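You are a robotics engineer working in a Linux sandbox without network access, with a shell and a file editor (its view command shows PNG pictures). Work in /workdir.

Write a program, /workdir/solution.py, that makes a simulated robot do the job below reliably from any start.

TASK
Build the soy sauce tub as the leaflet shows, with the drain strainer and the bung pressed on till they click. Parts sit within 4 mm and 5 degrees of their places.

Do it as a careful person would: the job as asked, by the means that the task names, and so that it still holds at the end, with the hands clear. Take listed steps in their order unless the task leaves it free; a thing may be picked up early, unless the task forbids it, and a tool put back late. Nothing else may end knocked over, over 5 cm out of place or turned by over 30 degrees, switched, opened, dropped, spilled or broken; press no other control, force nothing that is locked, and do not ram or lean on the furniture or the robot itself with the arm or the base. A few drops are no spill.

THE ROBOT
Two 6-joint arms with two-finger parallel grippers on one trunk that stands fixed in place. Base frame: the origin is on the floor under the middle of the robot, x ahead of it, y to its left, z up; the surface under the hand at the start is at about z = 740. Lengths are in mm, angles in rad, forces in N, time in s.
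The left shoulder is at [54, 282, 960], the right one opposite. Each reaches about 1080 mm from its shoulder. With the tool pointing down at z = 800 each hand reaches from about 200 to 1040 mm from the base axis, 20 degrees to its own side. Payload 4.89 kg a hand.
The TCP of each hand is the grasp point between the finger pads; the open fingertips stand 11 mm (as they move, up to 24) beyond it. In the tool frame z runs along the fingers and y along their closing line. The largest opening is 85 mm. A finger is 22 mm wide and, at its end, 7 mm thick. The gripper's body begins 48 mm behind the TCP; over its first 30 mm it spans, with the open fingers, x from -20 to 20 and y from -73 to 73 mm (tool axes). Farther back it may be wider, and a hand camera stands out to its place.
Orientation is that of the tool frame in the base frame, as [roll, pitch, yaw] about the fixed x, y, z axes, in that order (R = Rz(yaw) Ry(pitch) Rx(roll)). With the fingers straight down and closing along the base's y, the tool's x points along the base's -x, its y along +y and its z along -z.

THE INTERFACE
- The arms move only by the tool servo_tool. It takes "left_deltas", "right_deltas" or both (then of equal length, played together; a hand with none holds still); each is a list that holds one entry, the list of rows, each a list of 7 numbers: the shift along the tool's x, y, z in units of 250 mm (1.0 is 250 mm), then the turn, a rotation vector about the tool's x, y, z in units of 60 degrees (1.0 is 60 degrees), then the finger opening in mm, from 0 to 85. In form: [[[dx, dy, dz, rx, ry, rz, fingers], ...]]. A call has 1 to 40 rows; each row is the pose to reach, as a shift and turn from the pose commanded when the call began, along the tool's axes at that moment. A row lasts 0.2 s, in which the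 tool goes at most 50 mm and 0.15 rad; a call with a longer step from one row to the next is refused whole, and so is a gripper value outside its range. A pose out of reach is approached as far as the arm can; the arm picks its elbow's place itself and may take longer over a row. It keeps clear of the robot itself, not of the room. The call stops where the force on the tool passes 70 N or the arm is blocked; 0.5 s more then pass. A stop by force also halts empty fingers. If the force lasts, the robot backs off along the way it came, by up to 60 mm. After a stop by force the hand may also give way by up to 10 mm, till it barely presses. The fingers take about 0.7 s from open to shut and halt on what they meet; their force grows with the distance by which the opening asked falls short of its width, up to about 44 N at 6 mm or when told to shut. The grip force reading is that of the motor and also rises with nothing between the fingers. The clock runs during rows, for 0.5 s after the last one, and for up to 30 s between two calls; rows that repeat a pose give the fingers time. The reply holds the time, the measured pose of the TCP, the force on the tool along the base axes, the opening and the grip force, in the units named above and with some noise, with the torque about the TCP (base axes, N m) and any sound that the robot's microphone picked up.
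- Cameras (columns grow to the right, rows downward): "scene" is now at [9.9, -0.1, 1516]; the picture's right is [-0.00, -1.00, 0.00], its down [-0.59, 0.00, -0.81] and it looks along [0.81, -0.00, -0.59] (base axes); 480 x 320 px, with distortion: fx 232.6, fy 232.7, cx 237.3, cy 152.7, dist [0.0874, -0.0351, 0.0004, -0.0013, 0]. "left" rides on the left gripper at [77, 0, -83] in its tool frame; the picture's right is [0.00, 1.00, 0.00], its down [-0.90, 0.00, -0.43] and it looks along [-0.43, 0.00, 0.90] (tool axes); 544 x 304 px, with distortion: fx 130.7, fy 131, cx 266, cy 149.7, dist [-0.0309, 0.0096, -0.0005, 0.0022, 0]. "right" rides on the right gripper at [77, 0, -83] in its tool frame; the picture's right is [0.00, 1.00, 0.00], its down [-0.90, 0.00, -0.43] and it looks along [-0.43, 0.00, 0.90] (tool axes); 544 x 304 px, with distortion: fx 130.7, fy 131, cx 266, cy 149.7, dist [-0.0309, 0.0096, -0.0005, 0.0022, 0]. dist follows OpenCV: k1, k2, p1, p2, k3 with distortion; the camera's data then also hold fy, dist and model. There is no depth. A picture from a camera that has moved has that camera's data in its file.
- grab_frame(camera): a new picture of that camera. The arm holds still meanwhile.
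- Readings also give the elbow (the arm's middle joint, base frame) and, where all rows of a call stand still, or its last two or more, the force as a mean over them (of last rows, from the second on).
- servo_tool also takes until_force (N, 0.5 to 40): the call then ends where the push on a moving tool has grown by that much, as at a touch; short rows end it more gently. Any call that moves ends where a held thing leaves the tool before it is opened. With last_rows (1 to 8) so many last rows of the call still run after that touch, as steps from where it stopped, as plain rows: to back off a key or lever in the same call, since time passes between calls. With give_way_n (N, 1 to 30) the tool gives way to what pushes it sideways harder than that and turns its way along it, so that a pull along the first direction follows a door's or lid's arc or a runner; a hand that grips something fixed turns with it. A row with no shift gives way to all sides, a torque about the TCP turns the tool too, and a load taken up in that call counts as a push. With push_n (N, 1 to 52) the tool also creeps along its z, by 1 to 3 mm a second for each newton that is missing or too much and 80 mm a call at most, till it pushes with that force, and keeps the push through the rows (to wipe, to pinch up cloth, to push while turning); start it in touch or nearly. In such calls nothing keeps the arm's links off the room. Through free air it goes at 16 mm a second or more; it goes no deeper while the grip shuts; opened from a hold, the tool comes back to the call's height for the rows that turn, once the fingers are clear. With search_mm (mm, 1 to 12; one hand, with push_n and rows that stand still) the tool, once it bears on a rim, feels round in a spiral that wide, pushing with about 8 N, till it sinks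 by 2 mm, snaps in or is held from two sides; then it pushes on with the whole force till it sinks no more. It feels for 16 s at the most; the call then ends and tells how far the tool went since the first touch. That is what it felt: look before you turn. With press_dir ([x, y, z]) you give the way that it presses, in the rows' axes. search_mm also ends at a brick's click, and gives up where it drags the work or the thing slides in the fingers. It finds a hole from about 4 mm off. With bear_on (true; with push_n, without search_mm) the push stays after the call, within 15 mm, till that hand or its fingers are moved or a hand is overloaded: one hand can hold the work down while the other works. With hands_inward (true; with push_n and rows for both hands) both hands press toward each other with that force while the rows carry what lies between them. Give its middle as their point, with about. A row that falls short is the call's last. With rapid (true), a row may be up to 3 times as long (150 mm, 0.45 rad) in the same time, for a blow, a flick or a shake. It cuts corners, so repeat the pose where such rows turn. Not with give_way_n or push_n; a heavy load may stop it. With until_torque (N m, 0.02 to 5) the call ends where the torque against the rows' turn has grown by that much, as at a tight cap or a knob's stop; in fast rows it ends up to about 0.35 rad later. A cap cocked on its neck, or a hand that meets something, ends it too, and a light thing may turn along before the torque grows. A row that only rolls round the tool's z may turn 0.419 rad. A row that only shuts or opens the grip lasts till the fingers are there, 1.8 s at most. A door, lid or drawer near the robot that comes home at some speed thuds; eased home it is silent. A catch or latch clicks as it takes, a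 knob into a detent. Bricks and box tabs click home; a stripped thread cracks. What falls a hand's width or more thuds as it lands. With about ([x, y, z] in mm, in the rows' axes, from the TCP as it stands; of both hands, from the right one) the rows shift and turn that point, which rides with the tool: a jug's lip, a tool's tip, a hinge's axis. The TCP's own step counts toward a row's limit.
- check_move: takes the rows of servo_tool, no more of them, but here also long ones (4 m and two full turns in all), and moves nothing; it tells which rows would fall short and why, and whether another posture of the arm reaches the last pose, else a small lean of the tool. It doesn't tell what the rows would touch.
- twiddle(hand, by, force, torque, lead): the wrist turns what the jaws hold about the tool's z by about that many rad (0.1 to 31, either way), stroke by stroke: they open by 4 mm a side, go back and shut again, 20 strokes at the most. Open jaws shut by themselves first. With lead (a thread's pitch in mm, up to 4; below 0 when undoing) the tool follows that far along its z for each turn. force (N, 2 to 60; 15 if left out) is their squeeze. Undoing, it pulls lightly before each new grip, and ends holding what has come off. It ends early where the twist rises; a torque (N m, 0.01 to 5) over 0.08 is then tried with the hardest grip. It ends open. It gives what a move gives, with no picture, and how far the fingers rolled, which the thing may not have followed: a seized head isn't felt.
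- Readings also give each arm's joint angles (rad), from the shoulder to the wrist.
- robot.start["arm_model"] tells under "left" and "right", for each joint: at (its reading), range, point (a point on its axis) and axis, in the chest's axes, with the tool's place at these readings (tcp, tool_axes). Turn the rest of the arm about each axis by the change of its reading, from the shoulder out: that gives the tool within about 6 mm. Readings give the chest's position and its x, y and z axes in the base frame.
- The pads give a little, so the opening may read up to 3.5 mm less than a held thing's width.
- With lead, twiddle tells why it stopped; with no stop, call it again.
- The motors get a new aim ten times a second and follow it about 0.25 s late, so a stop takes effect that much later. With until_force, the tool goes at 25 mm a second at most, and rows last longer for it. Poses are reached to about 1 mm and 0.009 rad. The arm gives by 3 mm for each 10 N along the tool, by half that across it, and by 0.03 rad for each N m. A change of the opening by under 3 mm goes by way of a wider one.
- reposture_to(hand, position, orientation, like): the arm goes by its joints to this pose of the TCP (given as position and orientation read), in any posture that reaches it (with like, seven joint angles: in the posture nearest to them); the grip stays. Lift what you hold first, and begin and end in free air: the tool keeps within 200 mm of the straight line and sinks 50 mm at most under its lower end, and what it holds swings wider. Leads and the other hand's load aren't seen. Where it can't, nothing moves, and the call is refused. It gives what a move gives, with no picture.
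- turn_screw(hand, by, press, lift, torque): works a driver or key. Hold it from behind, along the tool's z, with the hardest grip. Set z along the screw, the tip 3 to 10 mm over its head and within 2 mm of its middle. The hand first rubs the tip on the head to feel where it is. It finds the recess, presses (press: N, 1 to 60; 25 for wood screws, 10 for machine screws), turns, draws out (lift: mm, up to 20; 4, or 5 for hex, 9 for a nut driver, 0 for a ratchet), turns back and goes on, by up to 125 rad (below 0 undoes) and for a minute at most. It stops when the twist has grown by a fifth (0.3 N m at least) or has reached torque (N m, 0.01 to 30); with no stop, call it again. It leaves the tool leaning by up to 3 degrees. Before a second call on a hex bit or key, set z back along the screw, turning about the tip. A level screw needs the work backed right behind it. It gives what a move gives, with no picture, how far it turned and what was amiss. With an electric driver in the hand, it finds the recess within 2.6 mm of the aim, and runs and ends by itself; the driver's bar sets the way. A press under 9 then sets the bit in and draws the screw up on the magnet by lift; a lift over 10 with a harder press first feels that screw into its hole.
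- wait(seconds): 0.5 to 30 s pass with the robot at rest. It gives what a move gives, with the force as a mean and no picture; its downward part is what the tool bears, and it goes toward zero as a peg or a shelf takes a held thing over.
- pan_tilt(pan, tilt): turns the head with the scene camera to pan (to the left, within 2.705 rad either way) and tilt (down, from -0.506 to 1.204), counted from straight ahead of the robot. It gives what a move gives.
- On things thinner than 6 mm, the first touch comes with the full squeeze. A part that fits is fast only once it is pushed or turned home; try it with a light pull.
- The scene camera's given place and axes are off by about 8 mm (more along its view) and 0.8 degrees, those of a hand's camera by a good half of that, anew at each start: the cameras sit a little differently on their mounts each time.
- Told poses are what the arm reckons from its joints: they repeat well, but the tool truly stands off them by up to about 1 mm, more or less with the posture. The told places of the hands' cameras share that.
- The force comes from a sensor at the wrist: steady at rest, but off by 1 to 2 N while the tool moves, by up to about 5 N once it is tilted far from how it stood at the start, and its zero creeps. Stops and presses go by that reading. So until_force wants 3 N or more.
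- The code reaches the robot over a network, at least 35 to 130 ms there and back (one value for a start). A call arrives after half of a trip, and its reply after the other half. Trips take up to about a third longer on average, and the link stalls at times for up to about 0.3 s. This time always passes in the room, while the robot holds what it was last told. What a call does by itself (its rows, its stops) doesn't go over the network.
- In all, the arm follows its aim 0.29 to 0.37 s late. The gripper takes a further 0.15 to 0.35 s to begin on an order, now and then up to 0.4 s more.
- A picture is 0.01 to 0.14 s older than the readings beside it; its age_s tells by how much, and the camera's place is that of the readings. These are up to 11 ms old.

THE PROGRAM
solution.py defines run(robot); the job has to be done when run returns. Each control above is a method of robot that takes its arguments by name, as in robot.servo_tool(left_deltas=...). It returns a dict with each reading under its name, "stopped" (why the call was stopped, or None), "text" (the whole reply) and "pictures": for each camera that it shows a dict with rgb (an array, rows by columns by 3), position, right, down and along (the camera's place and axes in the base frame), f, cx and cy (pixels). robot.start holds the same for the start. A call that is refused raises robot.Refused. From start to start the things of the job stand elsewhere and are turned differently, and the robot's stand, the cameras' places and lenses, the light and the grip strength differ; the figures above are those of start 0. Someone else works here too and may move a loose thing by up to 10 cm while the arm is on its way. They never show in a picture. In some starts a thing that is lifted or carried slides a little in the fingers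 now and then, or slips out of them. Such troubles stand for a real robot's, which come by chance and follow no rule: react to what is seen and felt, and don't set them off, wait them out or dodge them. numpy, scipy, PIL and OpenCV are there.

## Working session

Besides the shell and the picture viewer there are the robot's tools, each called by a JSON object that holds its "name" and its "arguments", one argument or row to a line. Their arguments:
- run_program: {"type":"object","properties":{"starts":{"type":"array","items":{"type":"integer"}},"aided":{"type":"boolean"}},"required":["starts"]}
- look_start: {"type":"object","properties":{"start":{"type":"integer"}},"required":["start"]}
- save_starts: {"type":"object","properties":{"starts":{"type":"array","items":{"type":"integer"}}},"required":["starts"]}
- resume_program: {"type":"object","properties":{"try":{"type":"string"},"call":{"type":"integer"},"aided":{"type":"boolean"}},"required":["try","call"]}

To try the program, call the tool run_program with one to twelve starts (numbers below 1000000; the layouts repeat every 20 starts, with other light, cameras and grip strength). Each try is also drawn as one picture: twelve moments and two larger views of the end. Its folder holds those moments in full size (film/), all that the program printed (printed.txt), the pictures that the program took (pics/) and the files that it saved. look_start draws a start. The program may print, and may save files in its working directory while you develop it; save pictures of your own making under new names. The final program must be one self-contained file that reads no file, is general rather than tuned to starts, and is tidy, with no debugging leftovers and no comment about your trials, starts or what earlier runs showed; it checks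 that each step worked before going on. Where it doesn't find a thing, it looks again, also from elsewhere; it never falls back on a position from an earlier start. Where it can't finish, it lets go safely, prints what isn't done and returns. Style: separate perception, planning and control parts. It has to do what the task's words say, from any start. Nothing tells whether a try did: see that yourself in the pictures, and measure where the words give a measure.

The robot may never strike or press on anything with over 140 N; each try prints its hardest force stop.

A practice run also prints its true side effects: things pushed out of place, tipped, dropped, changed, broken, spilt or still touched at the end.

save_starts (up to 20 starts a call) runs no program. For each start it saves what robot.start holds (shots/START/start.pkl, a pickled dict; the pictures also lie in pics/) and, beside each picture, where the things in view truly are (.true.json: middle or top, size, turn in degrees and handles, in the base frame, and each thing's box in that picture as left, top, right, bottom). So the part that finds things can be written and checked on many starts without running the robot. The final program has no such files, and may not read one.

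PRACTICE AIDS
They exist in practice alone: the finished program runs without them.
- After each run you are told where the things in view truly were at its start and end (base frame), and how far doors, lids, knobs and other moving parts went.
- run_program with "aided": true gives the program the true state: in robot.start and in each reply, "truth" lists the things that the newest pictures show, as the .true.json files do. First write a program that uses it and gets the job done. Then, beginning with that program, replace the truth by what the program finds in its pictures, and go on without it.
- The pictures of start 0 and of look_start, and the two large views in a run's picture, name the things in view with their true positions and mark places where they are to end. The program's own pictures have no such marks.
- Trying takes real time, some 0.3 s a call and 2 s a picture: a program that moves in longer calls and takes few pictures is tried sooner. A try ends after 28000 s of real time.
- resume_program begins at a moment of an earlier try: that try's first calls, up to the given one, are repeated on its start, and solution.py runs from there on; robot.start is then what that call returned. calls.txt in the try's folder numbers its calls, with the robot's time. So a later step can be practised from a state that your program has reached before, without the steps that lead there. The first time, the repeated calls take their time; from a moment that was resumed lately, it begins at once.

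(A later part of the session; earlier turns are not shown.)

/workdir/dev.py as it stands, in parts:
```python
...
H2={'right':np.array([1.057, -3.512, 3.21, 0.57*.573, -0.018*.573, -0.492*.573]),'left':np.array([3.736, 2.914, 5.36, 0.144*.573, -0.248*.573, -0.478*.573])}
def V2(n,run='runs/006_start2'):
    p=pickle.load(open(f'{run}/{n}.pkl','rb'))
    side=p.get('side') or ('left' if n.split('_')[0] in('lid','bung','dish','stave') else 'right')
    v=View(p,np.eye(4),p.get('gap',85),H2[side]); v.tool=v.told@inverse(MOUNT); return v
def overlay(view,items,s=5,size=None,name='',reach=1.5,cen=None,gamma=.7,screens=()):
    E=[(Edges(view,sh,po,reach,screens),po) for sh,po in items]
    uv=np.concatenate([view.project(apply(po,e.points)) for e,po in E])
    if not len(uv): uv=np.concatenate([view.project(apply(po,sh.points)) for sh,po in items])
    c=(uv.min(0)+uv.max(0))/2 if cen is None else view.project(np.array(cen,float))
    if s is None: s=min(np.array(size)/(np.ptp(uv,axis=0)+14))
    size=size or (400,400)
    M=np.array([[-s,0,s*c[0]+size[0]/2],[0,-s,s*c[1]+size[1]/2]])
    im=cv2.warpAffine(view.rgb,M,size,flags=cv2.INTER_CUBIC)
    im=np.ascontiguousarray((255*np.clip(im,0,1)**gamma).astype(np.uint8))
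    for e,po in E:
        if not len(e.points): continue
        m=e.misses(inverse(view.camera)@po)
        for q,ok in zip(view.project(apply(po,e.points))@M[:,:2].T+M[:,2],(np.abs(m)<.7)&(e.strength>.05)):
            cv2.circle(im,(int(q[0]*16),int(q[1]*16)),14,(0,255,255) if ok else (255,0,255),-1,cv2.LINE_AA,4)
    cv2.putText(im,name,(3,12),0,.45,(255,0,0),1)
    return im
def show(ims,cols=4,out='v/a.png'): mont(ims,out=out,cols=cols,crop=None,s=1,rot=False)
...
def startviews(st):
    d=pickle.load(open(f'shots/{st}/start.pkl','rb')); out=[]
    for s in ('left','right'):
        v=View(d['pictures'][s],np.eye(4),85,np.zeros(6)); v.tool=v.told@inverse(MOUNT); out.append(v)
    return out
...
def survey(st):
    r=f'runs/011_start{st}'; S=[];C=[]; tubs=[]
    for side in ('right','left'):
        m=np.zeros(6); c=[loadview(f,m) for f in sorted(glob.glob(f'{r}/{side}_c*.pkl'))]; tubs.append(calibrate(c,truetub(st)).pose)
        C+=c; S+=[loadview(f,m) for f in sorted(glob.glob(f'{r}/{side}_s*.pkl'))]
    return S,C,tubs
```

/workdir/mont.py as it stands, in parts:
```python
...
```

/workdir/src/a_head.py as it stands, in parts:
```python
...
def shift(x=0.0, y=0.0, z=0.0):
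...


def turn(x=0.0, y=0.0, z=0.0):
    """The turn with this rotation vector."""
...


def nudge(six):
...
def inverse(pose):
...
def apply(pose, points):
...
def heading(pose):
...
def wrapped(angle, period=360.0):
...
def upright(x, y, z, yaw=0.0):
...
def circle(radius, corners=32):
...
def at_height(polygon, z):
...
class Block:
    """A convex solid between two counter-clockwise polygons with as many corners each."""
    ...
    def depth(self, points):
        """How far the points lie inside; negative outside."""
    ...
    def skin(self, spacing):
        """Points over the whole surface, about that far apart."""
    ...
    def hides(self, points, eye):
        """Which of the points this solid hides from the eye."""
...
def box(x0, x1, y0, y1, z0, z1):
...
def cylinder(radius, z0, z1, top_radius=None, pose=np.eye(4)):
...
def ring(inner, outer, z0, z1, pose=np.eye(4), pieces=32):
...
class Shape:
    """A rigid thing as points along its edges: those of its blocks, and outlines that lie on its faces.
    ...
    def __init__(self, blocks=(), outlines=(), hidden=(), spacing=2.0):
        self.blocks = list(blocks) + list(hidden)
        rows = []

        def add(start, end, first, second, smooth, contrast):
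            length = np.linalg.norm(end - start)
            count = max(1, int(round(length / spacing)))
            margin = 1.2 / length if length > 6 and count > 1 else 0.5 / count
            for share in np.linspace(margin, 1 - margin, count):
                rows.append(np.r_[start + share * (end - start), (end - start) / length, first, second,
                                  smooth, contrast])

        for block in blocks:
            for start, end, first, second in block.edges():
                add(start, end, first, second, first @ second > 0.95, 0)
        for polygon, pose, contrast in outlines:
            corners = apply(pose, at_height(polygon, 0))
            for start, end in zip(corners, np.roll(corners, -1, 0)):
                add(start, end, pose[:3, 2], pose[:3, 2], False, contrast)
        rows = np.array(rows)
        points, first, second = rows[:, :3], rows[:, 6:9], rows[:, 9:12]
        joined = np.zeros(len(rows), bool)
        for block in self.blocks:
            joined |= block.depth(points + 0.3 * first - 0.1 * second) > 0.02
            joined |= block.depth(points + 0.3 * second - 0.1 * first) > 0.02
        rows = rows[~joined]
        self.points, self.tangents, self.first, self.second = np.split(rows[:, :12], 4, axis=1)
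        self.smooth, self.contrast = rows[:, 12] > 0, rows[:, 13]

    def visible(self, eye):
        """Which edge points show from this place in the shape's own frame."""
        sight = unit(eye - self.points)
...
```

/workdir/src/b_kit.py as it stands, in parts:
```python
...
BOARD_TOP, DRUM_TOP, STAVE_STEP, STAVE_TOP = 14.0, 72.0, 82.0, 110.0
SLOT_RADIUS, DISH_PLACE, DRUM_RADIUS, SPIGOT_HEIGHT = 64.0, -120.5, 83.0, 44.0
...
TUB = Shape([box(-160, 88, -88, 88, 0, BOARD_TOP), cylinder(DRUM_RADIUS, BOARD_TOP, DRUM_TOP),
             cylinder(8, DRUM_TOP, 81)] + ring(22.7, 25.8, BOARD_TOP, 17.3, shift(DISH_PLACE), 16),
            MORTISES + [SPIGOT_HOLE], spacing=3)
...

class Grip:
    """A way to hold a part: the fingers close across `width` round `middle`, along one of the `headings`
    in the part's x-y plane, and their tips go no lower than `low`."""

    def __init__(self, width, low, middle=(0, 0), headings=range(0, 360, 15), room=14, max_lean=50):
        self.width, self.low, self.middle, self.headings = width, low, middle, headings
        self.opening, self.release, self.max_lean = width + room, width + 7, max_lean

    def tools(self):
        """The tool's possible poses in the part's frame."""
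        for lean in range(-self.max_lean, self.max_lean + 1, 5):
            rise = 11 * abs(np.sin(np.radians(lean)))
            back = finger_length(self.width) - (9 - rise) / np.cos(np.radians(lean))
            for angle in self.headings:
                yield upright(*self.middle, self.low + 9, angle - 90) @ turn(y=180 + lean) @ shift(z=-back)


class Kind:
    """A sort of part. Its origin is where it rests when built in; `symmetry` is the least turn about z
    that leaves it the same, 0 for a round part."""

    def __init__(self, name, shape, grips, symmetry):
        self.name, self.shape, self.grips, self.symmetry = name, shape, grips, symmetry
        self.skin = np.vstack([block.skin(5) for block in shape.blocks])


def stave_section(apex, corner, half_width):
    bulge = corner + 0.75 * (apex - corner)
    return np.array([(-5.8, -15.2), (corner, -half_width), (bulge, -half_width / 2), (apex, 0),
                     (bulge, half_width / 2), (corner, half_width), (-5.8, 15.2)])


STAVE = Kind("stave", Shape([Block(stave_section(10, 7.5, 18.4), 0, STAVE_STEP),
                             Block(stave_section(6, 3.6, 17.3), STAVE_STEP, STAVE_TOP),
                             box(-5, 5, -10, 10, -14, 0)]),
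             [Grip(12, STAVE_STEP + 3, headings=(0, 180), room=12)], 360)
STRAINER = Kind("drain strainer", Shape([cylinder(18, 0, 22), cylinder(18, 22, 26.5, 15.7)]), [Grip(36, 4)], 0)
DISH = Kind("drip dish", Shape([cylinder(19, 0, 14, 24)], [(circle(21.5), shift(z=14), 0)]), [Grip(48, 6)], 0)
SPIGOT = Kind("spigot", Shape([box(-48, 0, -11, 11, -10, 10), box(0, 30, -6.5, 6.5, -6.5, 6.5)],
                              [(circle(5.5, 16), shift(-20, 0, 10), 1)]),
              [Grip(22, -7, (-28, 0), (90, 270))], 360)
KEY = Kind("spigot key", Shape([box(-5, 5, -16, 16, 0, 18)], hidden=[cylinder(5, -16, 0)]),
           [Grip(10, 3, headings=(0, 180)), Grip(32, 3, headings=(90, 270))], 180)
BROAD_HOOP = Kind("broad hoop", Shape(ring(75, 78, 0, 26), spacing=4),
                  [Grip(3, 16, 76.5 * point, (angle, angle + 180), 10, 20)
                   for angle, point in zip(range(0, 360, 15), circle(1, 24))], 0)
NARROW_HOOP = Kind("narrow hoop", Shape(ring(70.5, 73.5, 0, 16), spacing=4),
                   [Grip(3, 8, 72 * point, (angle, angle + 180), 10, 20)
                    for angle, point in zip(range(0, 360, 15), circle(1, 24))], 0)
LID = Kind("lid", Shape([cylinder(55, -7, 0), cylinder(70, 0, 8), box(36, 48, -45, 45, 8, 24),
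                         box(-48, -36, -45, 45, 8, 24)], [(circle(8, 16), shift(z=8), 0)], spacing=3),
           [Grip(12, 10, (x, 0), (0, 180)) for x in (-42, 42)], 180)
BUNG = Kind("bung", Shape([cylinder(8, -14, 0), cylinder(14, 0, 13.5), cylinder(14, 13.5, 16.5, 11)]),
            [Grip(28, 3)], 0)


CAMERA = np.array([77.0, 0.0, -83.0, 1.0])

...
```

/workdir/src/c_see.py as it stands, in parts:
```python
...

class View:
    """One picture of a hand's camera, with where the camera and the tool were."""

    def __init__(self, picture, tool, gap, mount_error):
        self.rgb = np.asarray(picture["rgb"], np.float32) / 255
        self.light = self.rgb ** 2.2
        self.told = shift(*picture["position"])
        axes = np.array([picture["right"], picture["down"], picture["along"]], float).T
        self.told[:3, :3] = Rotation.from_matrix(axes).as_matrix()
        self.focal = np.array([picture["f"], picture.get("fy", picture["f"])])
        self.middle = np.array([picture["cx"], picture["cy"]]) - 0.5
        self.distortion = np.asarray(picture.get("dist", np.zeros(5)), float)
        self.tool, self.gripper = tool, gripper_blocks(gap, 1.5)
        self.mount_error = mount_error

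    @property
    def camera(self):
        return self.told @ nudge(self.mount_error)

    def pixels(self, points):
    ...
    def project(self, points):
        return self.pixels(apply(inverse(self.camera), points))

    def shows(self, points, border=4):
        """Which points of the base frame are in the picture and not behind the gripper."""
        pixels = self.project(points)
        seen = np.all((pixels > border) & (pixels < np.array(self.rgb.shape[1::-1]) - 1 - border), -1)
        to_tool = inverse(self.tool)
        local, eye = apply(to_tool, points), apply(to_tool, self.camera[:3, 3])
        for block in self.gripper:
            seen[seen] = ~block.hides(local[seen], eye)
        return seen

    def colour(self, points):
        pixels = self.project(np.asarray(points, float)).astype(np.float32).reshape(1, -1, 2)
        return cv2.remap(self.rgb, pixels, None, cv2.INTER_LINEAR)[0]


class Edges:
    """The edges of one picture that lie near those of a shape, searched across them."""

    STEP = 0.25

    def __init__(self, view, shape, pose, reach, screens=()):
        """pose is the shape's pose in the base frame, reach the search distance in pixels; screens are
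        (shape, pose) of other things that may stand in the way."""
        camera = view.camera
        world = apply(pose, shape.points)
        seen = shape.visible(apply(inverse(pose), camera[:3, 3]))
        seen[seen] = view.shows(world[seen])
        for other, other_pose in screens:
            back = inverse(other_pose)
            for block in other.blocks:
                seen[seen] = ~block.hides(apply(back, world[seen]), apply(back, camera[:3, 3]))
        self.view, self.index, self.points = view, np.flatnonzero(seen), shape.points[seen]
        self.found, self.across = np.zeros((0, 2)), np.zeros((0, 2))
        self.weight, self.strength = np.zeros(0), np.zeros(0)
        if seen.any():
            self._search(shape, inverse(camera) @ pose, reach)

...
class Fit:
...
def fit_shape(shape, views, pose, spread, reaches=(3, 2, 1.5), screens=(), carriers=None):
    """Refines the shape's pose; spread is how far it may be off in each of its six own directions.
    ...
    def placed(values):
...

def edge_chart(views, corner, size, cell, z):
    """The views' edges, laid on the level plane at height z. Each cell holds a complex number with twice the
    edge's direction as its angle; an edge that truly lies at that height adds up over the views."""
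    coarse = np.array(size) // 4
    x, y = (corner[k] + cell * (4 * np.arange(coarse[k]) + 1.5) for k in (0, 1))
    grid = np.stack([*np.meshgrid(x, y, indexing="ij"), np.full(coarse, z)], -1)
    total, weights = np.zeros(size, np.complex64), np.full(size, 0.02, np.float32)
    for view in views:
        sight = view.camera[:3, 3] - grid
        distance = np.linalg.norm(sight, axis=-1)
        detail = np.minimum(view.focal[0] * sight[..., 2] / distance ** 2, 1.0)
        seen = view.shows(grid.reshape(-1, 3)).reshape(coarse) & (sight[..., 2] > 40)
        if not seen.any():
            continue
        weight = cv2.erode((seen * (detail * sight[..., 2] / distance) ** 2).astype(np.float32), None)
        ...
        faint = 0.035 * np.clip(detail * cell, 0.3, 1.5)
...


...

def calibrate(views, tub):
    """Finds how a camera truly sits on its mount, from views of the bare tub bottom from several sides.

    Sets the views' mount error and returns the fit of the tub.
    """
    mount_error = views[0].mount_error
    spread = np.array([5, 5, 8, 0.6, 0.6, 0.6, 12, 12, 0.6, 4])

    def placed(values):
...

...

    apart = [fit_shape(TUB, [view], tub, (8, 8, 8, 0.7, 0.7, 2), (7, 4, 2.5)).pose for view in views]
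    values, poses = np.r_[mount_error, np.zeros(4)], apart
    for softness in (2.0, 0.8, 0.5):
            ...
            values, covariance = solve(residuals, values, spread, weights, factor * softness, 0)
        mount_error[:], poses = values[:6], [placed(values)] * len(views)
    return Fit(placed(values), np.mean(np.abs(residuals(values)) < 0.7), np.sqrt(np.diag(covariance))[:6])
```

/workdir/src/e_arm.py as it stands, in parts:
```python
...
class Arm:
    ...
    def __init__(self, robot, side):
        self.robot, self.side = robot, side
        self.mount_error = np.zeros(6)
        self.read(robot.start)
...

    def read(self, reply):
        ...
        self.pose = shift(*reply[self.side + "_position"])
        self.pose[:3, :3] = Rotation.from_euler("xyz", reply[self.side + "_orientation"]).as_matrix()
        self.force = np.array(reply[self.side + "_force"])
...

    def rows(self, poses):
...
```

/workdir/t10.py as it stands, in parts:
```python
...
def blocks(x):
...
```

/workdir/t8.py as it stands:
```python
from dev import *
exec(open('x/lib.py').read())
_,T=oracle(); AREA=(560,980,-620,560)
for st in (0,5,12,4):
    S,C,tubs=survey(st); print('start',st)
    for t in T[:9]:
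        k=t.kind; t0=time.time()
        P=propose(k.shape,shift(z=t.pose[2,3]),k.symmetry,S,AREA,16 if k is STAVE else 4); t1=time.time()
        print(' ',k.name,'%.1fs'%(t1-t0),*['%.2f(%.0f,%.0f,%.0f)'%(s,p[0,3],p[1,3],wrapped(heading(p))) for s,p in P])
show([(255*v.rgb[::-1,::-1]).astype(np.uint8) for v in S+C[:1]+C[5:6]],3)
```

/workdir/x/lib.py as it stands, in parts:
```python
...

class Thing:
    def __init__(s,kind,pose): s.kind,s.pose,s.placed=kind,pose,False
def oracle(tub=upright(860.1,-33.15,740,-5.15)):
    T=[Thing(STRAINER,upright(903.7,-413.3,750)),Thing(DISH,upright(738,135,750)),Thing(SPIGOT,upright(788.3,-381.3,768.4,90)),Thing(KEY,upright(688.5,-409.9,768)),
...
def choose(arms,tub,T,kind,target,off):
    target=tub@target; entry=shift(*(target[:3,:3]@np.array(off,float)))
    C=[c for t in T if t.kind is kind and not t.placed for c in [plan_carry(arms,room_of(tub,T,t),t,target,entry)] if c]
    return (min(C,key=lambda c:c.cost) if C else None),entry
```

```bash
cd /workdir; python - <<'E'
s=open('src/b_kit.py').read()
a=s.index('class Kind:'); b=s.index('CAMERA =')
s=s[:a]+'''class Kind:
    """A sort of part. Its origin is on the face that it rests on when built in.

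    symmetry is the least turn about z that leaves it the same, 0 for a round part; height is that of its
    origin above the tray, as it is laid out.
    """

    def __init__(self, name, shape, colour, symmetry, height, grips):
        self.name, self.shape, self.colour, self.symmetry, self.grips = name, shape, colour, symmetry, grips
        self.laid_out = shift(z=height)
        self.skin = np.vstack([block.skin(5) for block in shape.blocks])
        self.core = np.vstack([0.5 * (corners + corners.mean(0)) for block in shape.blocks[:shape.shown]
                               for corners in [np.vstack([block.low, block.high])]])


def stave_section(radius):
    """A stave's cross-section where its outer face has this radius in the tub."""
    angles = np.linspace(-1, 1, 5) * (np.radians(15) - 0.4 / radius)
    return np.vstack([(-5.7, -15.2), radius * np.c_[np.cos(angles), np.sin(angles)] - (SLOT_RADIUS, 0), (-5.7, 15.2)])


def hoop_grips(radius, low):
    return [Grip(3, low, radius * point, (angle, angle + 180), 10, 20)
            for angle, point in zip(range(0, 360, 15), circle(1, 24))]


# Colours as the mean and the spread of log(red / green), log(blue / green) and log(green), less the drum's.
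PALE_WOOD = (-0.03, -0.08, 0.1), (0.1, 0.18, 0.55)
DARK_WOOD = (-0.02, 0.14, -0.35), (0.13, 0.17, 0.42)
STEEL = (-0.31, 0.35, 0.25), (0.1, 0.12, 0.35)
CHINA = (-0.34, 0.39, 0.8), (0.08, 0.09, 0.3)
COPPER = (0.22, -0.4, -0.1), (0.22, 0.35, 0.55)

STAVE = Kind("stave", Shape([Block(stave_section(74), 0, STAVE_STEP), Block(stave_section(69.5), STAVE_STEP, 105.5),
                             Block(stave_section(69.5), 105.5, STAVE_TOP, stave_section(67)),
                             box(-5, 5, -10, 10, -14, 0)]),
             PALE_WOOD, 360, 14, [Grip(11, STAVE_STEP + 3, headings=(0, 180), room=13)])
STRAINER = Kind("drain strainer", Shape([cylinder(18, 0, 22), cylinder(18, 22, 26.5, 15.7)]),
                STEEL, 0, 0, [Grip(36, 4)])
DISH = Kind("drip dish", Shape([cylinder(19, 0, 14, 24)], [(circle(21.5), shift(z=14), 0)]),
            CHINA, 0, 0, [Grip(48, 6)])
SPIGOT = Kind("spigot", Shape([box(-48, 0, -11, 11, -10, 10), box(0, 30, -6.5, 6.5, -6.5, 6.5)],
                              [(circle(5.5, 16), shift(-20, 0, 10), 1)]),
              DARK_WOOD, 360, 18.2, [Grip(22, -7, (-28, 0), (90, 270))])
KEY = Kind("spigot key", Shape([box(-5, 5, -16, 16, 0, 18)], hidden=[cylinder(5, -16, 0)]),
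           DARK_WOOD, 180, 18, [Grip(10, 3, headings=(0, 180)), Grip(32, 3, headings=(90, 270))])
BROAD_HOOP = Kind("broad hoop", Shape(ring(75, 78, 0, 26), spacing=4), COPPER, 0, 0, hoop_grips(76.5, 16))
NARROW_HOOP = Kind("narrow hoop", Shape(ring(70.5, 73.5, 0, 16), spacing=4), COPPER, 0, 0, hoop_grips(72, 8))
LID = Kind("lid", Shape([cylinder(55, -7, 0), cylinder(70, 0, 8), box(36, 48, -45, 45, 8, 24),
                         box(-48, -36, -45, 45, 8, 24)], [(circle(8, 16), shift(z=8), 0)], spacing=3),
           PALE_WOOD, 180, 7, [Grip(12, 10, (x, 0), (0, 180)) for x in (-42, 42)])
BUNG = Kind("bung", Shape([cylinder(8, -14, 0), cylinder(14, 0, 13.5), cylinder(14, 13.5, 16.5, 11)]),
            DARK_WOOD, 0, 14, [Grip(28, 3)])


class Thing:
    """One part, and where it was last seen."""

    def __init__(self, kind, pose):
        self.kind, self.pose, self.built_in = kind, pose, False


'''+s[b:]
s=s.replace('''class Grip:''','''class Grip:''')
open('src/b_kit.py','w').write(s)

s=open('src/a_head.py').read()
s=s.replace("        self.blocks = list(blocks) + list(hidden)\n","        self.blocks, self.shown = list(blocks) + list(hidden), len(blocks)\n")
open('src/a_head.py','w').write(s)

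s=open('src/c_see.py').read()
s=s.replace('''class View:
    """One picture of a hand's camera, with where the camera and the tool were."""

    def __init__(self, picture, tool, gap, mount_error):''','''def log_colour(rgb):
    red, green, blue = np.moveaxis(np.log(rgb + 0.02), -1, 0)
    return np.stack([red - green, blue - green, green], -1)


class Camera:
    """What is learnt about a hand's camera: how far it sits off its told place, and how it shows the drum."""

    def __init__(self):
        self.mount_error, self.drum_colour = np.zeros(6), np.array([0.35, -0.42, -0.9])


class View:
    """One picture of a hand's camera, with where the camera and the tool were."""

    def __init__(self, picture, tool, gap, camera):''')
s=s.replace('''        self.mount_error = mount_error

    @property
    def camera(self):
        return self.told @ nudge(self.mount_error)
''','''        self.camera = camera

    @property
    def pose(self):
        return self.told @ nudge(self.camera.mount_error)
''')
s=s.replace('self.camera)','self.pose)').replace('self.camera[:3','self.pose[:3').replace('view.camera[:3','view.pose[:3').replace('camera = view.camera\n','camera = view.pose\n').replace('inverse(view.camera)','inverse(view.pose)')
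s=s.replace('''        return cv2.remap(self.rgb, pixels, None, cv2.INTER_LINEAR)[0]
''','''        return cv2.remap(self.rgb, pixels, None, cv2.INTER_LINEAR)[0]

    def likeness(self, rgb, colour):
        """From 0 to 1: how well these samples of the picture go with the colour."""
        off = (log_colour(rgb) - np.float32(self.camera.drum_colour + colour[0])) / np.float32(colour[1])
        return 1 / (1 + (np.sum(off ** 2, -1) / 2.5) ** 2)
''')
a=s.index('def edge_chart'); b=s.index('def calibrate')
s=s[:a]+'''def chart(views, corner, size, cell, z, colour):
    """The views laid on the level plane at height z; what truly lies at that height adds up over the views.

    Gives the edges, as complex numbers with twice the edge's direction as their angle, and the likeness to
    the colour.
    """
    coarse = np.array(size) // 4
    x, y = (corner[k] + cell * (4 * np.arange(coarse[k]) + 1.5) for k in (0, 1))
    grid = np.stack([*np.meshgrid(x, y, indexing="ij"), np.full(coarse, z)], -1)
    edges, likeness = np.zeros(size, np.complex64), np.zeros(size, np.float32)
    weights = np.full(size, 0.02, np.float32)
    for view in views:
        sight = view.pose[:3, 3] - grid
        distance = np.linalg.norm(sight, axis=-1)
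        detail = np.minimum(view.focal[0] * sight[..., 2] / distance ** 2, 0.6)
        seen = view.shows(grid.reshape(-1, 3)).reshape(coarse) & (sight[..., 2] > 40)
        weight = cv2.erode((seen * detail ** 2 * sight[..., 2] / distance).astype(np.float32), None)
        pixels, weight, detail = (cv2.resize(layer.astype(np.float32), size[::-1])
                                  for layer in (view.project(grid), weight, detail))
        flat = cv2.GaussianBlur(cv2.remap(view.rgb, pixels, None, cv2.INTER_LINEAR), None, 0.7)
        slope = (cv2.Sobel(flat, -1, 0, 1) + 1j * cv2.Sobel(flat, -1, 1, 0)) / 8
        faint = 0.035 * np.clip(detail * cell, 0.3, 1.5)
        edges += weight * np.sum(slope ** 2, -1) / (np.sum(np.abs(slope) ** 2, -1) + faint ** 2)
        likeness += weight * view.likeness(flat, colour)
        weights += weight
    return ndimage.gaussian_filter(edges / weights, 0.8), likeness / weights


def propose(shape, colour, rest, symmetry, views, area, count):
    """Likely poses of a shape that lies as `rest` says, turned about z and shifted within the area
    (x0, x1, y0, y1), as (score, pose), best first. Only its level edges that show from above count."""
    points = apply(rest, shape.points)
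    tangents, outward = (vectors @ rest[:3, :3].T for vectors in (shape.tangents, shape.first + shape.second))
    level = shape.visible(apply(inverse(rest), [0, 0, 1e5])) & (np.abs(tangents[:, 2]) < 0.4)
    heights = points[level, 2]
    points, tangents, outward = (rows[level, 0] + 1j * rows[level, 1] for rows in (points, tangents, outward))
    outward = (np.abs(outward) > 0.3) * np.exp(1j * np.angle(outward))
    radius = np.abs(points).max() + 5
    cell = float(np.clip(radius / 45, 1.5, 3.0))
    corner = np.array(area[::2]) - radius
    size = tuple(4 * fft.next_fast_len(int((area[k + 1] - area[k] + 2 * radius) / cell / 4) + 1) for k in (0, 2))

    def spectrum(places, values):
        cells, pattern = np.round(places / cell), np.zeros(size, np.complex64)
        np.add.at(pattern, (cells.real.astype(int), cells.imag.astype(int)), values)
        return np.conj(fft.fft2(pattern))

    layers = np.round((heights.max() - heights) / 9)
    layers = [layers == layer for layer in np.unique(layers) if np.mean(layers == layer) > 0.08]
    charts = [[fft.fft2(image) for image in chart(views, corner, size, cell, heights[layer].mean(), colour)]
              for layer in layers]
    best, best_yaw = np.full(size, -np.inf), np.zeros(size)
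    for yaw in np.linspace(0, symmetry, 1 + int(np.radians(symmetry) * radius / (2.5 * cell)), endpoint=False):
        spin, total = np.exp(1j * np.radians(yaw)), 0
        for layer, (edges, likeness) in zip(layers, charts):
            rim, out = points[layer] * spin, outward[layer] * spin
            total = total + edges * spectrum(rim, -(tangents[layer] * spin) ** 2)
            total = total + likeness * spectrum(np.r_[rim - 2 * out, rim + 4 * out], np.r_[abs(out), -0.6 * abs(out)])
        score = fft.ifft2(total).real / np.sum(layers)
        best_yaw[score > best] = yaw
        best = np.maximum(best, score)
    places = corner + cell * np.argwhere(best == ndimage.maximum_filter(best, 9))
    places = places[np.all((places >= area[::2]) & (places <= area[1::2]), 1)]
    cells = tuple(np.round((places - corner) / cell).astype(int).T)
    return [(best[cells][k], upright(*places[k], 0, best_yaw[cells][k]) @ rest)
            for k in np.argsort(-best[cells])[:count]]


'''+s[b:]
s=s.replace('''    Sets the views' mount error and returns the fit of the tub.
    """
    mount_error = views[0].mount_error
''','''    Writes that and the drum's colour into the views' camera, and returns the fit of the tub.
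    """
    camera = views[0].camera
''')
s=s.replace("np.r_[mount_error, np.zeros(4)], apart","np.r_[camera.mount_error, np.zeros(4)], apart")
s=s.replace('''        mount_error[:], poses = values[:6], [placed(values)] * len(views)
''','''        camera.mount_error, poses = values[:6], [placed(values)] * len(views)
    spots = apply(placed(values), at_height(np.vstack([circle(25), circle(45)]), DRUM_TOP))
    camera.drum_colour = np.median(log_colour(np.vstack([view.colour(spots)[view.shows(spots)] for view in views])), 0)
''')
open('src/c_see.py','w').write(s)
s=open('src/e_arm.py').read()
s=s.replace("self.mount_error = np.zeros(6)","self.camera = Camera()").replace("self.mount_error)","self.camera)")
open('src/e_arm.py','w').write(s)
s=open('dev.py').read()
s=s.replace("def V2(","def cam(m):\n    c=Camera(); c.mount_error=m; return c\ndef V2(").replace("H2[side])","cam(H2[side]))").replace("85,np.zeros(6))","85,Camera())").replace("m=np.zeros(6); c=","m=Camera(); c=").replace("view.camera","view.pose")
open('dev.py','w').write(s)
s=open('x/lib.py').read()
a=s.index('class Thing'); b=s.index('def oracle'); open('x/lib.py','w').write((s[:a]+s[b:]).replace('t.placed','t.built_in'))
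E
sed -i 's/P=propose(k.shape,/P=propose(k.shape,k.colour,/; /^show/d; s/(0,5,12,4)/(0,12)/' t8.py; python t8.py
```

```text
start 0
  drain strainer 0.3s 1.09(903,-404,0) 0.66(731,134,0) 0.62(741,136,0) 0.58(662,164,0)
  drip dish 0.3s 1.19(737,134,0) 0.38(900,-404,0) 0.38(749,-49,0) 0.34(666,167,0)
  spigot 0.8s 0.81(785,-375,95) 0.67(788,-392,-87) 0.60(755,295,-91) 0.59(670,289,-95)
  spigot key 0.3s 1.04(689,-404,0) 0.93(782,-362,10) 0.84(636,-281,10) 0.84(773,-410,80)
  broad hoop 0.2s 1.05(866,-255,0) 0.62(709,-264,0) 0.49(691,-274,0) 0.40(873,-43,0)
  narrow hoop 0.3s 1.01(698,-261,0) 0.92(867,-259,0) 0.80(865,-244,0) 0.56(694,295,0)
  lid 1.0s 1.18(698,294,0) 0.71(698,-266,57) 0.56(691,-256,104) 0.54(755,304,0)
  bung 0.3s 1.36(661,164,0) 1.17(690,-402,0) 0.80(786,-357,0) 0.80(789,-411,0)
  stave 0.8s 1.17(666,309,163) 1.15(663,297,-180) 1.06(838,-90,-94) 0.96(679,293,-180) 0.96(666,-306,-171) 0.96(859,-87,-69) 0.96(817,209,0) 0.94(817,305,0) 0.93(900,-301,0) 0.92(736,-298,0) 0.92(687,330,111) 0.92(730,-7,-77) 0.91(763,-328,51) 0.91(751,-298,-180) 0.91(817,353,0) 0.91(762,-232,-86)
start 12
  drain strainer 0.3s 1.12(903,-412,0) 0.69(731,140,0) 0.66(741,140,0) 0.62(663,166,0)
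  drip dish 0.3s 1.11(738,136,0) 0.50(701,-70,0) 0.46(902,-412,0) 0.40(668,166,0)
  spigot 0.8s 0.89(788,-380,91) 0.65(788,-396,-87) 0.64(718,-168,-4) 0.59(805,273,-91)
  spigot key 0.3s 1.08(690,-409,170) 0.93(897,323,0) 0.89(897,337,0) 0.87(689,25,90)
  broad hoop 0.2s 1.04(869,-263,0) 0.63(711,-266,0) 0.53(694,-277,0) 0.44(827,-95,0)
  narrow hoop 0.3s 1.00(701,-266,0) 0.94(868,-265,0) 0.81(868,-251,0) 0.54(696,295,0)
  lid 1.0s 1.15(700,295,0) 0.70(701,-267,73) 0.60(696,-257,120) 0.55(870,-262,104)
  bung 0.2s 1.35(663,165,0) 1.17(688,-405,0) 0.87(789,-417,0) 0.68(789,-393,0)
  stave 0.8s 1.17(667,297,-180) 1.16(669,306,163) 1.06(697,-247,-86) 1.05(711,-247,-94) 1.03(661,-300,-180) 0.99(688,26,-180) 0.98(750,-297,171) 0.98(682,290,-180) 0.96(763,-333,51) 0.96(688,11,-180) 0.95(912,354,0) 0.95(898,-310,-9) 0.94(898,-295,9) 0.94(822,-285,154) 0.93(828,192,0) 0.91(735,-300,0)
```

```bash
cd /workdir; python - <<'E'
s=open('src/c_see.py').read()
s=s.replace('''        detail = np.minimum(view.focal[0] * sight[..., 2] / distance ** 2, 0.6)
        seen = view.shows(grid.reshape(-1, 3)).reshape(coarse) & (sight[..., 2] > 40)
        weight = cv2.erode((seen * detail ** 2 * sight[..., 2] / distance).astype(np.float32), None)
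''','''        detail = view.focal[0] * sight[..., 2] / distance ** 2
        seen = view.shows(grid.reshape(-1, 3)).reshape(coarse) & (sight[..., 2] > 40)
        weight = cv2.erode((seen * np.minimum(detail, 0.4) ** 2).astype(np.float32), None)
''')
s=s.replace("likeness += weight * view.likeness(flat, colour)","likeness += weight * np.log(0.1 + view.likeness(flat, colour))")
s=s.replace('''    edges, likeness = np.zeros(size, np.complex64), np.zeros(size, np.float32)
    weights = np.full(size, 0.02, np.float32)
''','''    edges, weights = np.zeros(size, np.complex64), np.full(size, 0.02, np.float32)
    likeness = weights * np.float32(np.log(0.1))
''')
s=s.replace("0.8), likeness / weights","0.8), np.exp(likeness / weights) - 0.1")
open('src/c_see.py','w').write(s)
E
python t8.py; cat > t5.py <<'E'
from dev import *
S,C,_=survey(12); ims=[]
def cim(c):
    hsv=np.stack([(np.angle(c)%(2*np.pi))/(2*np.pi)*179,np.full(c.shape,255),np.clip(np.abs(c)*300,0,255)],-1).astype(np.uint8)
    return cv2.cvtColor(hsv,cv2.COLOR_HSV2RGB)[::-1,::-1]
for V in (S,S+C):
    e,l=chart(V,np.array([560,-560]),(300,720),1.5,872,PALE_WOOD)
    ims+=[cim(e),np.repeat((255*np.clip(l,0,1)).astype(np.uint8)[::-1,::-1,None],3,2)]
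show(ims,2)
E
python t5.py
```

```text
start 0
  drain strainer 0.3s 1.01(903,-404,0) 0.59(732,134,0) 0.56(662,164,0) 0.50(729,539,0)
  drip dish 0.3s 1.16(737,134,0) 0.42(749,-47,0) 0.40(900,-404,0) 0.33(666,164,0)
  spigot 0.8s 0.76(787,-375,95) 0.61(788,-392,-87) 0.53(754,283,-95) 0.52(641,289,-87)
  spigot key 0.4s 0.88(689,-404,0) 0.78(780,-362,170) 0.74(636,-281,10) 0.72(894,193,0)
  broad hoop 0.2s 1.06(866,-255,0) 0.57(709,-264,0) 0.45(687,-266,0) 0.40(873,-43,0)
  narrow hoop 0.3s 0.97(698,-259,0) 0.86(867,-259,0) 0.79(865,-244,0) 0.56(694,295,0)
  lid 1.0s 1.13(698,294,0) 0.65(698,-266,101) 0.53(691,-256,85) 0.52(866,-256,88)
  bung 0.2s 1.26(661,164,0) 1.02(690,-400,0) 0.77(789,-411,0) 0.67(786,-357,0)
  stave 0.8s 0.94(664,308,163) 0.92(663,297,-180) 0.90(817,305,0) 0.89(817,209,0) 0.86(730,-7,-77) 0.82(817,353,0) 0.81(912,353,0) 0.81(910,257,0) 0.81(732,-237,-77) 0.81(817,257,0) 0.80(747,-234,-86) 0.79(912,305,0) 0.79(816,114,0) 0.79(760,-232,-86) 0.78(678,291,-180) 0.77(838,-90,-94)
start 12
  drain strainer 0.3s 1.04(903,-412,0) 0.59(663,164,0) 0.59(734,134,0) 0.57(743,136,0)
  drip dish 0.3s 1.11(738,136,0) 0.52(701,-70,0) 0.46(900,-412,0) 0.40(666,164,0)
  spigot 0.9s 0.86(788,-380,91) 0.60(718,-167,0) 0.59(788,-396,-87) 0.52(805,273,-91)
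  spigot key 0.4s 0.93(690,-409,170) 0.76(689,25,90) 0.73(795,221,0) 0.69(795,233,0)
  broad hoop 0.2s 1.04(869,-261,0) 0.59(709,-264,0) 0.48(691,-270,0) 0.46(827,-95,0)
  narrow hoop 0.2s 0.96(701,-265,0) 0.89(868,-265,0) 0.54(696,295,0) 0.42(839,-75,0)
  lid 1.0s 1.10(700,295,0) 0.63(701,-267,73) 0.58(870,-262,82) 0.56(696,-257,85)
  bung 0.3s 1.26(663,165,0) 1.03(688,-405,0) 0.83(789,-417,0) 0.65(789,-393,0)
  stave 0.8s 0.94(667,297,-180) 0.93(669,306,163) 0.93(697,-247,-86) 0.92(711,-247,-94) 0.88(819,306,0) 0.86(687,24,-180) 0.85(687,11,-180) 0.85(684,-193,-180) 0.85(661,-298,-180) 0.85(912,354,0) 0.85(700,-19,-94) 0.83(912,257,0) 0.83(819,210,0) 0.83(750,-297,171) 0.82(763,-333,51) 0.82(709,-21,-94)
```

View /workdir/v/a.png

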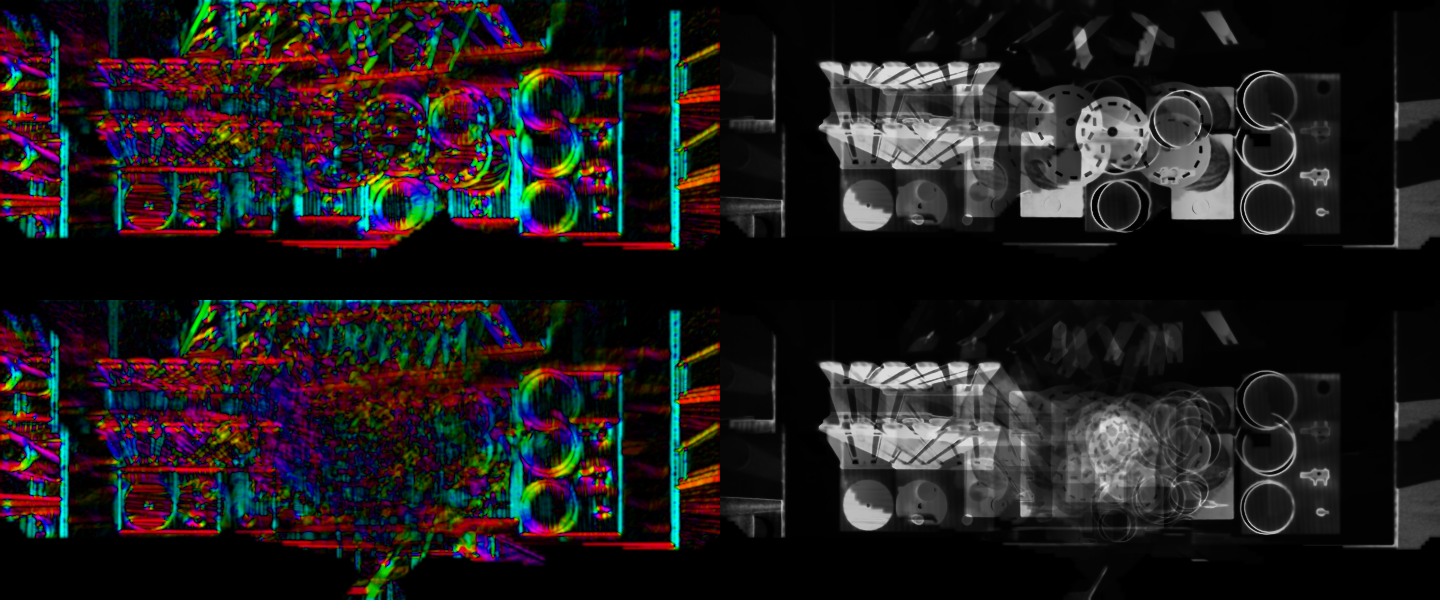

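```bash
cd /workdir; cat >> src/c_see.py <<'E'


def nearest_views(views, point, count):
    showing = [view for view in views if view.shows(point[None])[0]]
    return sorted(showing, key=lambda view: np.linalg.norm(view.pose[:3, 3] - point))[:count]


def colour_match(kind, pose, views, screens=()):
    """How well the pictures show the part's colour where its body would be."""
    points, matches = apply(pose, kind.core), []
    for view in views:
        seen = unscreened(points, view.pose[:3, 3], screens, view.shows(points))
        matches += list(view.likeness(view.colour(points), kind.colour)[seen])
    return np.mean(matches) if matches else 0.0


def clash(kind, pose, shape, other_pose):
    """Whether the part would share room with the other shape."""
    if np.linalg.norm(pose[:3, 3] - other_pose[:3, 3]) > kind.shape.radius + shape.radius:
        return False
    step = inverse(other_pose) @ pose
    for body, points in ((shape, apply(step, kind.core)), (kind.shape, apply(inverse(step), shape.points[::4]))):
        if np.mean(np.max([block.depth(points) for block in body.blocks], 0) > -2) > 0.2:
            return True
    return False


def examine(kind, pose, views, screens, spread=(3, 3, 1, 0, 0, 4), reaches=(3, 2, 1.5)):
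    """Fits the part to the pictures near that pose; its support also counts the colour."""
    spread = np.array(spread) * [1, 1, 1, 1, 1, kind.symmetry > 0]
    fit = fit_shape(kind.shape, views, pose, spread, reaches, screens)
    fit.support *= min(1.0, colour_match(kind, fit.pose, views, screens) / 0.6)
    return fit
E
python - <<'E'
s=open('/workdir/src/c_see.py').read()
s=s.replace('''        for other, other_pose in screens:
            back = inverse(other_pose)
            for block in other.blocks:
                seen[seen] = ~block.hides(apply(back, world[seen]), apply(back, camera[:3, 3]))
''','''        seen = unscreened(world, camera[:3, 3], screens, seen)
''')
s=s.replace('''class Edges:''','''def unscreened(points, eye, screens, seen):
    """Takes from the points marked as seen those that lie behind one of the screens: (shape, pose)."""
    for shape, pose in screens:
        back = inverse(pose)
        local, local_eye = apply(back, points), apply(back, eye)
        behind = seen & shape.bounds.hides(local, local_eye)
        if behind.any():
            seen[behind] = ~np.any([block.hides(local[behind], local_eye) for block in shape.blocks], 0)
    return seen


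class Edges:''')
open('/workdir/src/c_see.py','w').write(s)
s=open('/workdir/src/a_head.py').read()
s=s.replace('''        self.smooth, self.contrast = rows[:, 12] > 0, rows[:, 13]
''','''        self.smooth, self.contrast = rows[:, 12] > 0, rows[:, 13]
        self.radius = np.linalg.norm(self.points, axis=1).max()
        self.bounds = box(*np.c_[self.points.min(0) - 0.5, self.points.max(0) + 0.5].ravel())
''')
open('/workdir/src/a_head.py','w').write(s)
E
cat > t8.py <<'E'
from dev import *
exec(open('x/lib.py').read())
_,T=oracle(); AREA=(560,980,-620,560)
for st in (0,12):
    S,C,tubs=survey(st); print('start',st); known=[(TUB,tubs[0])]; V=S+C
    for k in (LID,BROAD_HOOP,NARROW_HOOP,DISH,BUNG,SPIGOT,STRAINER,KEY,STAVE):
        t0=time.time(); out=[]
        P=propose(k.shape,k.colour,shift(z=750)@k.laid_out,k.symmetry,V,AREA,50 if k is STAVE else 4); t1=time.time()
        for s,p in P:
            if any(clash(k,p,*o) for o in known): continue
            c=apply(p,k.core.mean(0)); cm=colour_match(k,p,nearest_views(V,c,6))
            if cm<.3: continue
            f=examine(k,p,nearest_views(V,c,3),known)
            g=examine(k,p@turn(z=180),nearest_views(V,c,3),known).support if k is STAVE else 0
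            out.append((f.support,s,cm,f.pose,g))
        out.sort(key=lambda o:-o[0]); known.append((k.shape,out[0][3]))
        print(' ',k.name,'%.1f %.1fs'%(t1-t0,time.time()-t1),*['[%.2f %.2f %.2f (%.1f,%.1f,%.0f,%.0f) %.2f]'%(a,s,cm,*p[:3,3],wrapped(heading(p)),g) for a,s,cm,p,g in out[:22]])
E
python t8.py
```

```text
start 0
  lid 1.6 0.1s [0.61 1.14 0.94 (697.8,294.7,758,-0) 0.00] [0.38 0.50 0.64 (754.6,279.8,757,-0) 0.00]
  broad hoop 0.5 0.3s [0.64 1.11 0.81 (866.8,-254.5,751,0) 0.00] [0.30 0.43 0.38 (687.4,-262.8,749,0) 0.00] [0.25 0.46 0.40 (691.4,-248.8,750,0) 0.00] [0.25 0.56 0.38 (708.2,-259.8,749,0) 0.00]
  narrow hoop 0.5 0.1s [0.68 1.03 0.82 (697.4,-259.1,751,0) 0.00]
  drip dish 0.6 0.0s [0.81 1.22 0.97 (735.5,134.7,750,0) 0.00]
  bung 0.5 0.1s [0.80 1.25 0.70 (660.9,163.9,765,0) 0.00] [0.44 0.64 0.77 (785.1,-358.1,763,0) 0.00] [0.38 0.77 0.84 (788.6,-412.2,763,0) 0.00] [0.35 0.89 0.48 (689.0,-404.3,763,0) 0.00]
  spigot 1.2 0.1s [0.81 0.79 0.85 (787.2,-374.4,770,92) 0.00] [0.50 0.60 0.74 (787.4,-393.1,768,-88) 0.00]
  drain strainer 0.6 0.1s [0.76 1.00 0.90 (902.2,-403.6,752,0) 0.00] [0.18 0.50 0.89 (729.7,540.2,750,0) 0.00]
  spigot key 0.6 0.0s [0.76 0.93 0.71 (688.4,-406.1,768,1) 0.00]
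  stave 1.4 2.6s [0.83 0.81 0.82 (911.5,257.5,765,0) 0.46] [0.83 0.76 0.81 (816.0,162.0,765,-0) 0.45] [0.78 0.73 0.80 (911.4,209.8,765,-0) 0.44] [0.78 0.81 0.83 (911.3,353.5,766,-1) 0.43] [0.77 0.79 0.87 (816.3,114.3,765,0) 0.54] [0.72 0.79 0.79 (911.5,305.6,765,-1) 0.58] [0.68 0.80 0.80 (816.5,257.4,765,1) 0.50] [0.66 0.72 0.91 (910.0,114.0,766,1) 0.44] [0.66 0.83 0.83 (816.9,354.0,764,4) 0.48] [0.65 0.78 0.84 (911.1,162.1,765,-0) 0.51] [0.63 0.88 0.80 (816.1,207.7,763,0) 0.48] [0.55 0.90 0.83 (816.7,305.6,766,4) 0.43] [0.47 0.61 0.61 (824.6,224.8,763,-9) 0.42] [0.42 0.60 0.75 (891.0,112.7,765,128) 0.37] [0.41 0.58 0.77 (894.7,310.3,766,150) 0.45] [0.39 0.91 0.67 (663.6,296.7,764,180) 0.33] [0.39 0.64 0.73 (817.2,179.3,764,3) 0.47] [0.39 0.64 0.76 (886.9,199.4,766,-178) 0.46] [0.38 0.62 0.64 (878.8,217.3,765,177) 0.46] [0.37 0.61 0.77 (891.2,237.9,763,-158) 0.39] [0.36 0.63 0.76 (887.9,191.5,765,171) 0.46] [0.36 0.69 0.76 (685.7,330.0,764,111) 0.27]
start 12
  lid 1.6 0.1s [0.67 1.10 0.93 (699.4,295.3,758,-0) 0.00]
  broad hoop 0.5 0.2s [0.63 1.12 0.74 (870.4,-261.6,751,0) 0.00] [0.21 0.57 0.39 (710.5,-263.9,749,0) 0.00] [0.16 0.53 0.33 (688.6,-251.6,751,0) 0.00]
  narrow hoop 0.5 0.1s [0.64 1.07 0.75 (699.5,-262.6,751,0) 0.00]
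  drip dish 0.5 0.0s [0.63 1.15 0.96 (737.2,135.0,751,0) 0.00]
  bung 0.5 0.1s [0.77 1.25 0.66 (662.3,164.9,766,0) 0.00] [0.43 0.81 0.82 (787.8,-418.0,763,0) 0.00] [0.38 0.63 0.80 (788.4,-390.9,765,0) 0.00] [0.37 0.87 0.50 (688.0,-407.3,764,0) 0.00]
  spigot 1.2 0.1s [0.79 0.84 0.83 (787.9,-379.6,769,90) 0.00] [0.42 0.58 0.79 (788.2,-398.1,769,-88) 0.00] [0.36 0.52 0.47 (804.4,273.5,769,-90) 0.00]
  drain strainer 0.6 0.0s [0.73 1.02 0.85 (902.7,-411.6,751,0) 0.00]
  spigot key 0.7 0.1s [0.64 0.92 0.70 (685.6,-409.1,768,-0) 0.00] [0.41 0.69 0.43 (795.5,279.9,769,0) 0.00] [0.25 0.71 0.37 (794.6,221.6,769,4) 0.00] [0.24 0.68 0.38 (794.2,234.3,769,1) 0.00]
  stave 1.4 3.2s [0.76 0.75 0.75 (912.7,209.8,765,0) 0.38] [0.74 0.83 0.79 (913.0,257.6,765,0) 0.38] [0.74 0.84 0.88 (913.2,354.2,765,-1) 0.42] [0.73 0.78 0.85 (817.6,114.4,765,-1) 0.39] [0.72 0.68 0.78 (817.6,162.3,765,-1) 0.36] [0.71 0.72 0.83 (912.4,161.7,765,-0) 0.48] [0.71 0.80 0.81 (818.1,354.2,766,0) 0.39] [0.68 0.77 0.78 (817.7,258.3,766,0) 0.47] [0.65 0.80 0.81 (913.4,305.9,765,-1) 0.47] [0.64 0.71 0.86 (910.9,114.6,767,-2) 0.43] [0.63 0.83 0.82 (817.7,210.4,766,1) 0.42] [0.58 0.88 0.77 (818.0,306.1,766,1) 0.46] [0.57 0.63 0.82 (807.1,173.2,765,13) 0.42] [0.46 0.63 0.59 (827.9,255.9,764,2) 0.40] [0.45 0.65 0.63 (828.1,229.0,763,-11) 0.42] [0.44 0.63 0.78 (893.8,237.1,765,-155) 0.42] [0.43 0.72 0.88 (809.5,248.5,765,-5) 0.30] [0.42 0.58 0.60 (828.0,268.2,763,2) 0.39] [0.39 0.59 0.63 (886.8,296.6,762,164) 0.33] [0.38 0.57 0.79 (896.7,310.6,765,154) 0.40] [0.38 0.58 0.82 (810.1,272.6,762,-11) 0.44] [0.37 0.69 0.70 (889.5,197.7,764,-176) 0.39]
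```

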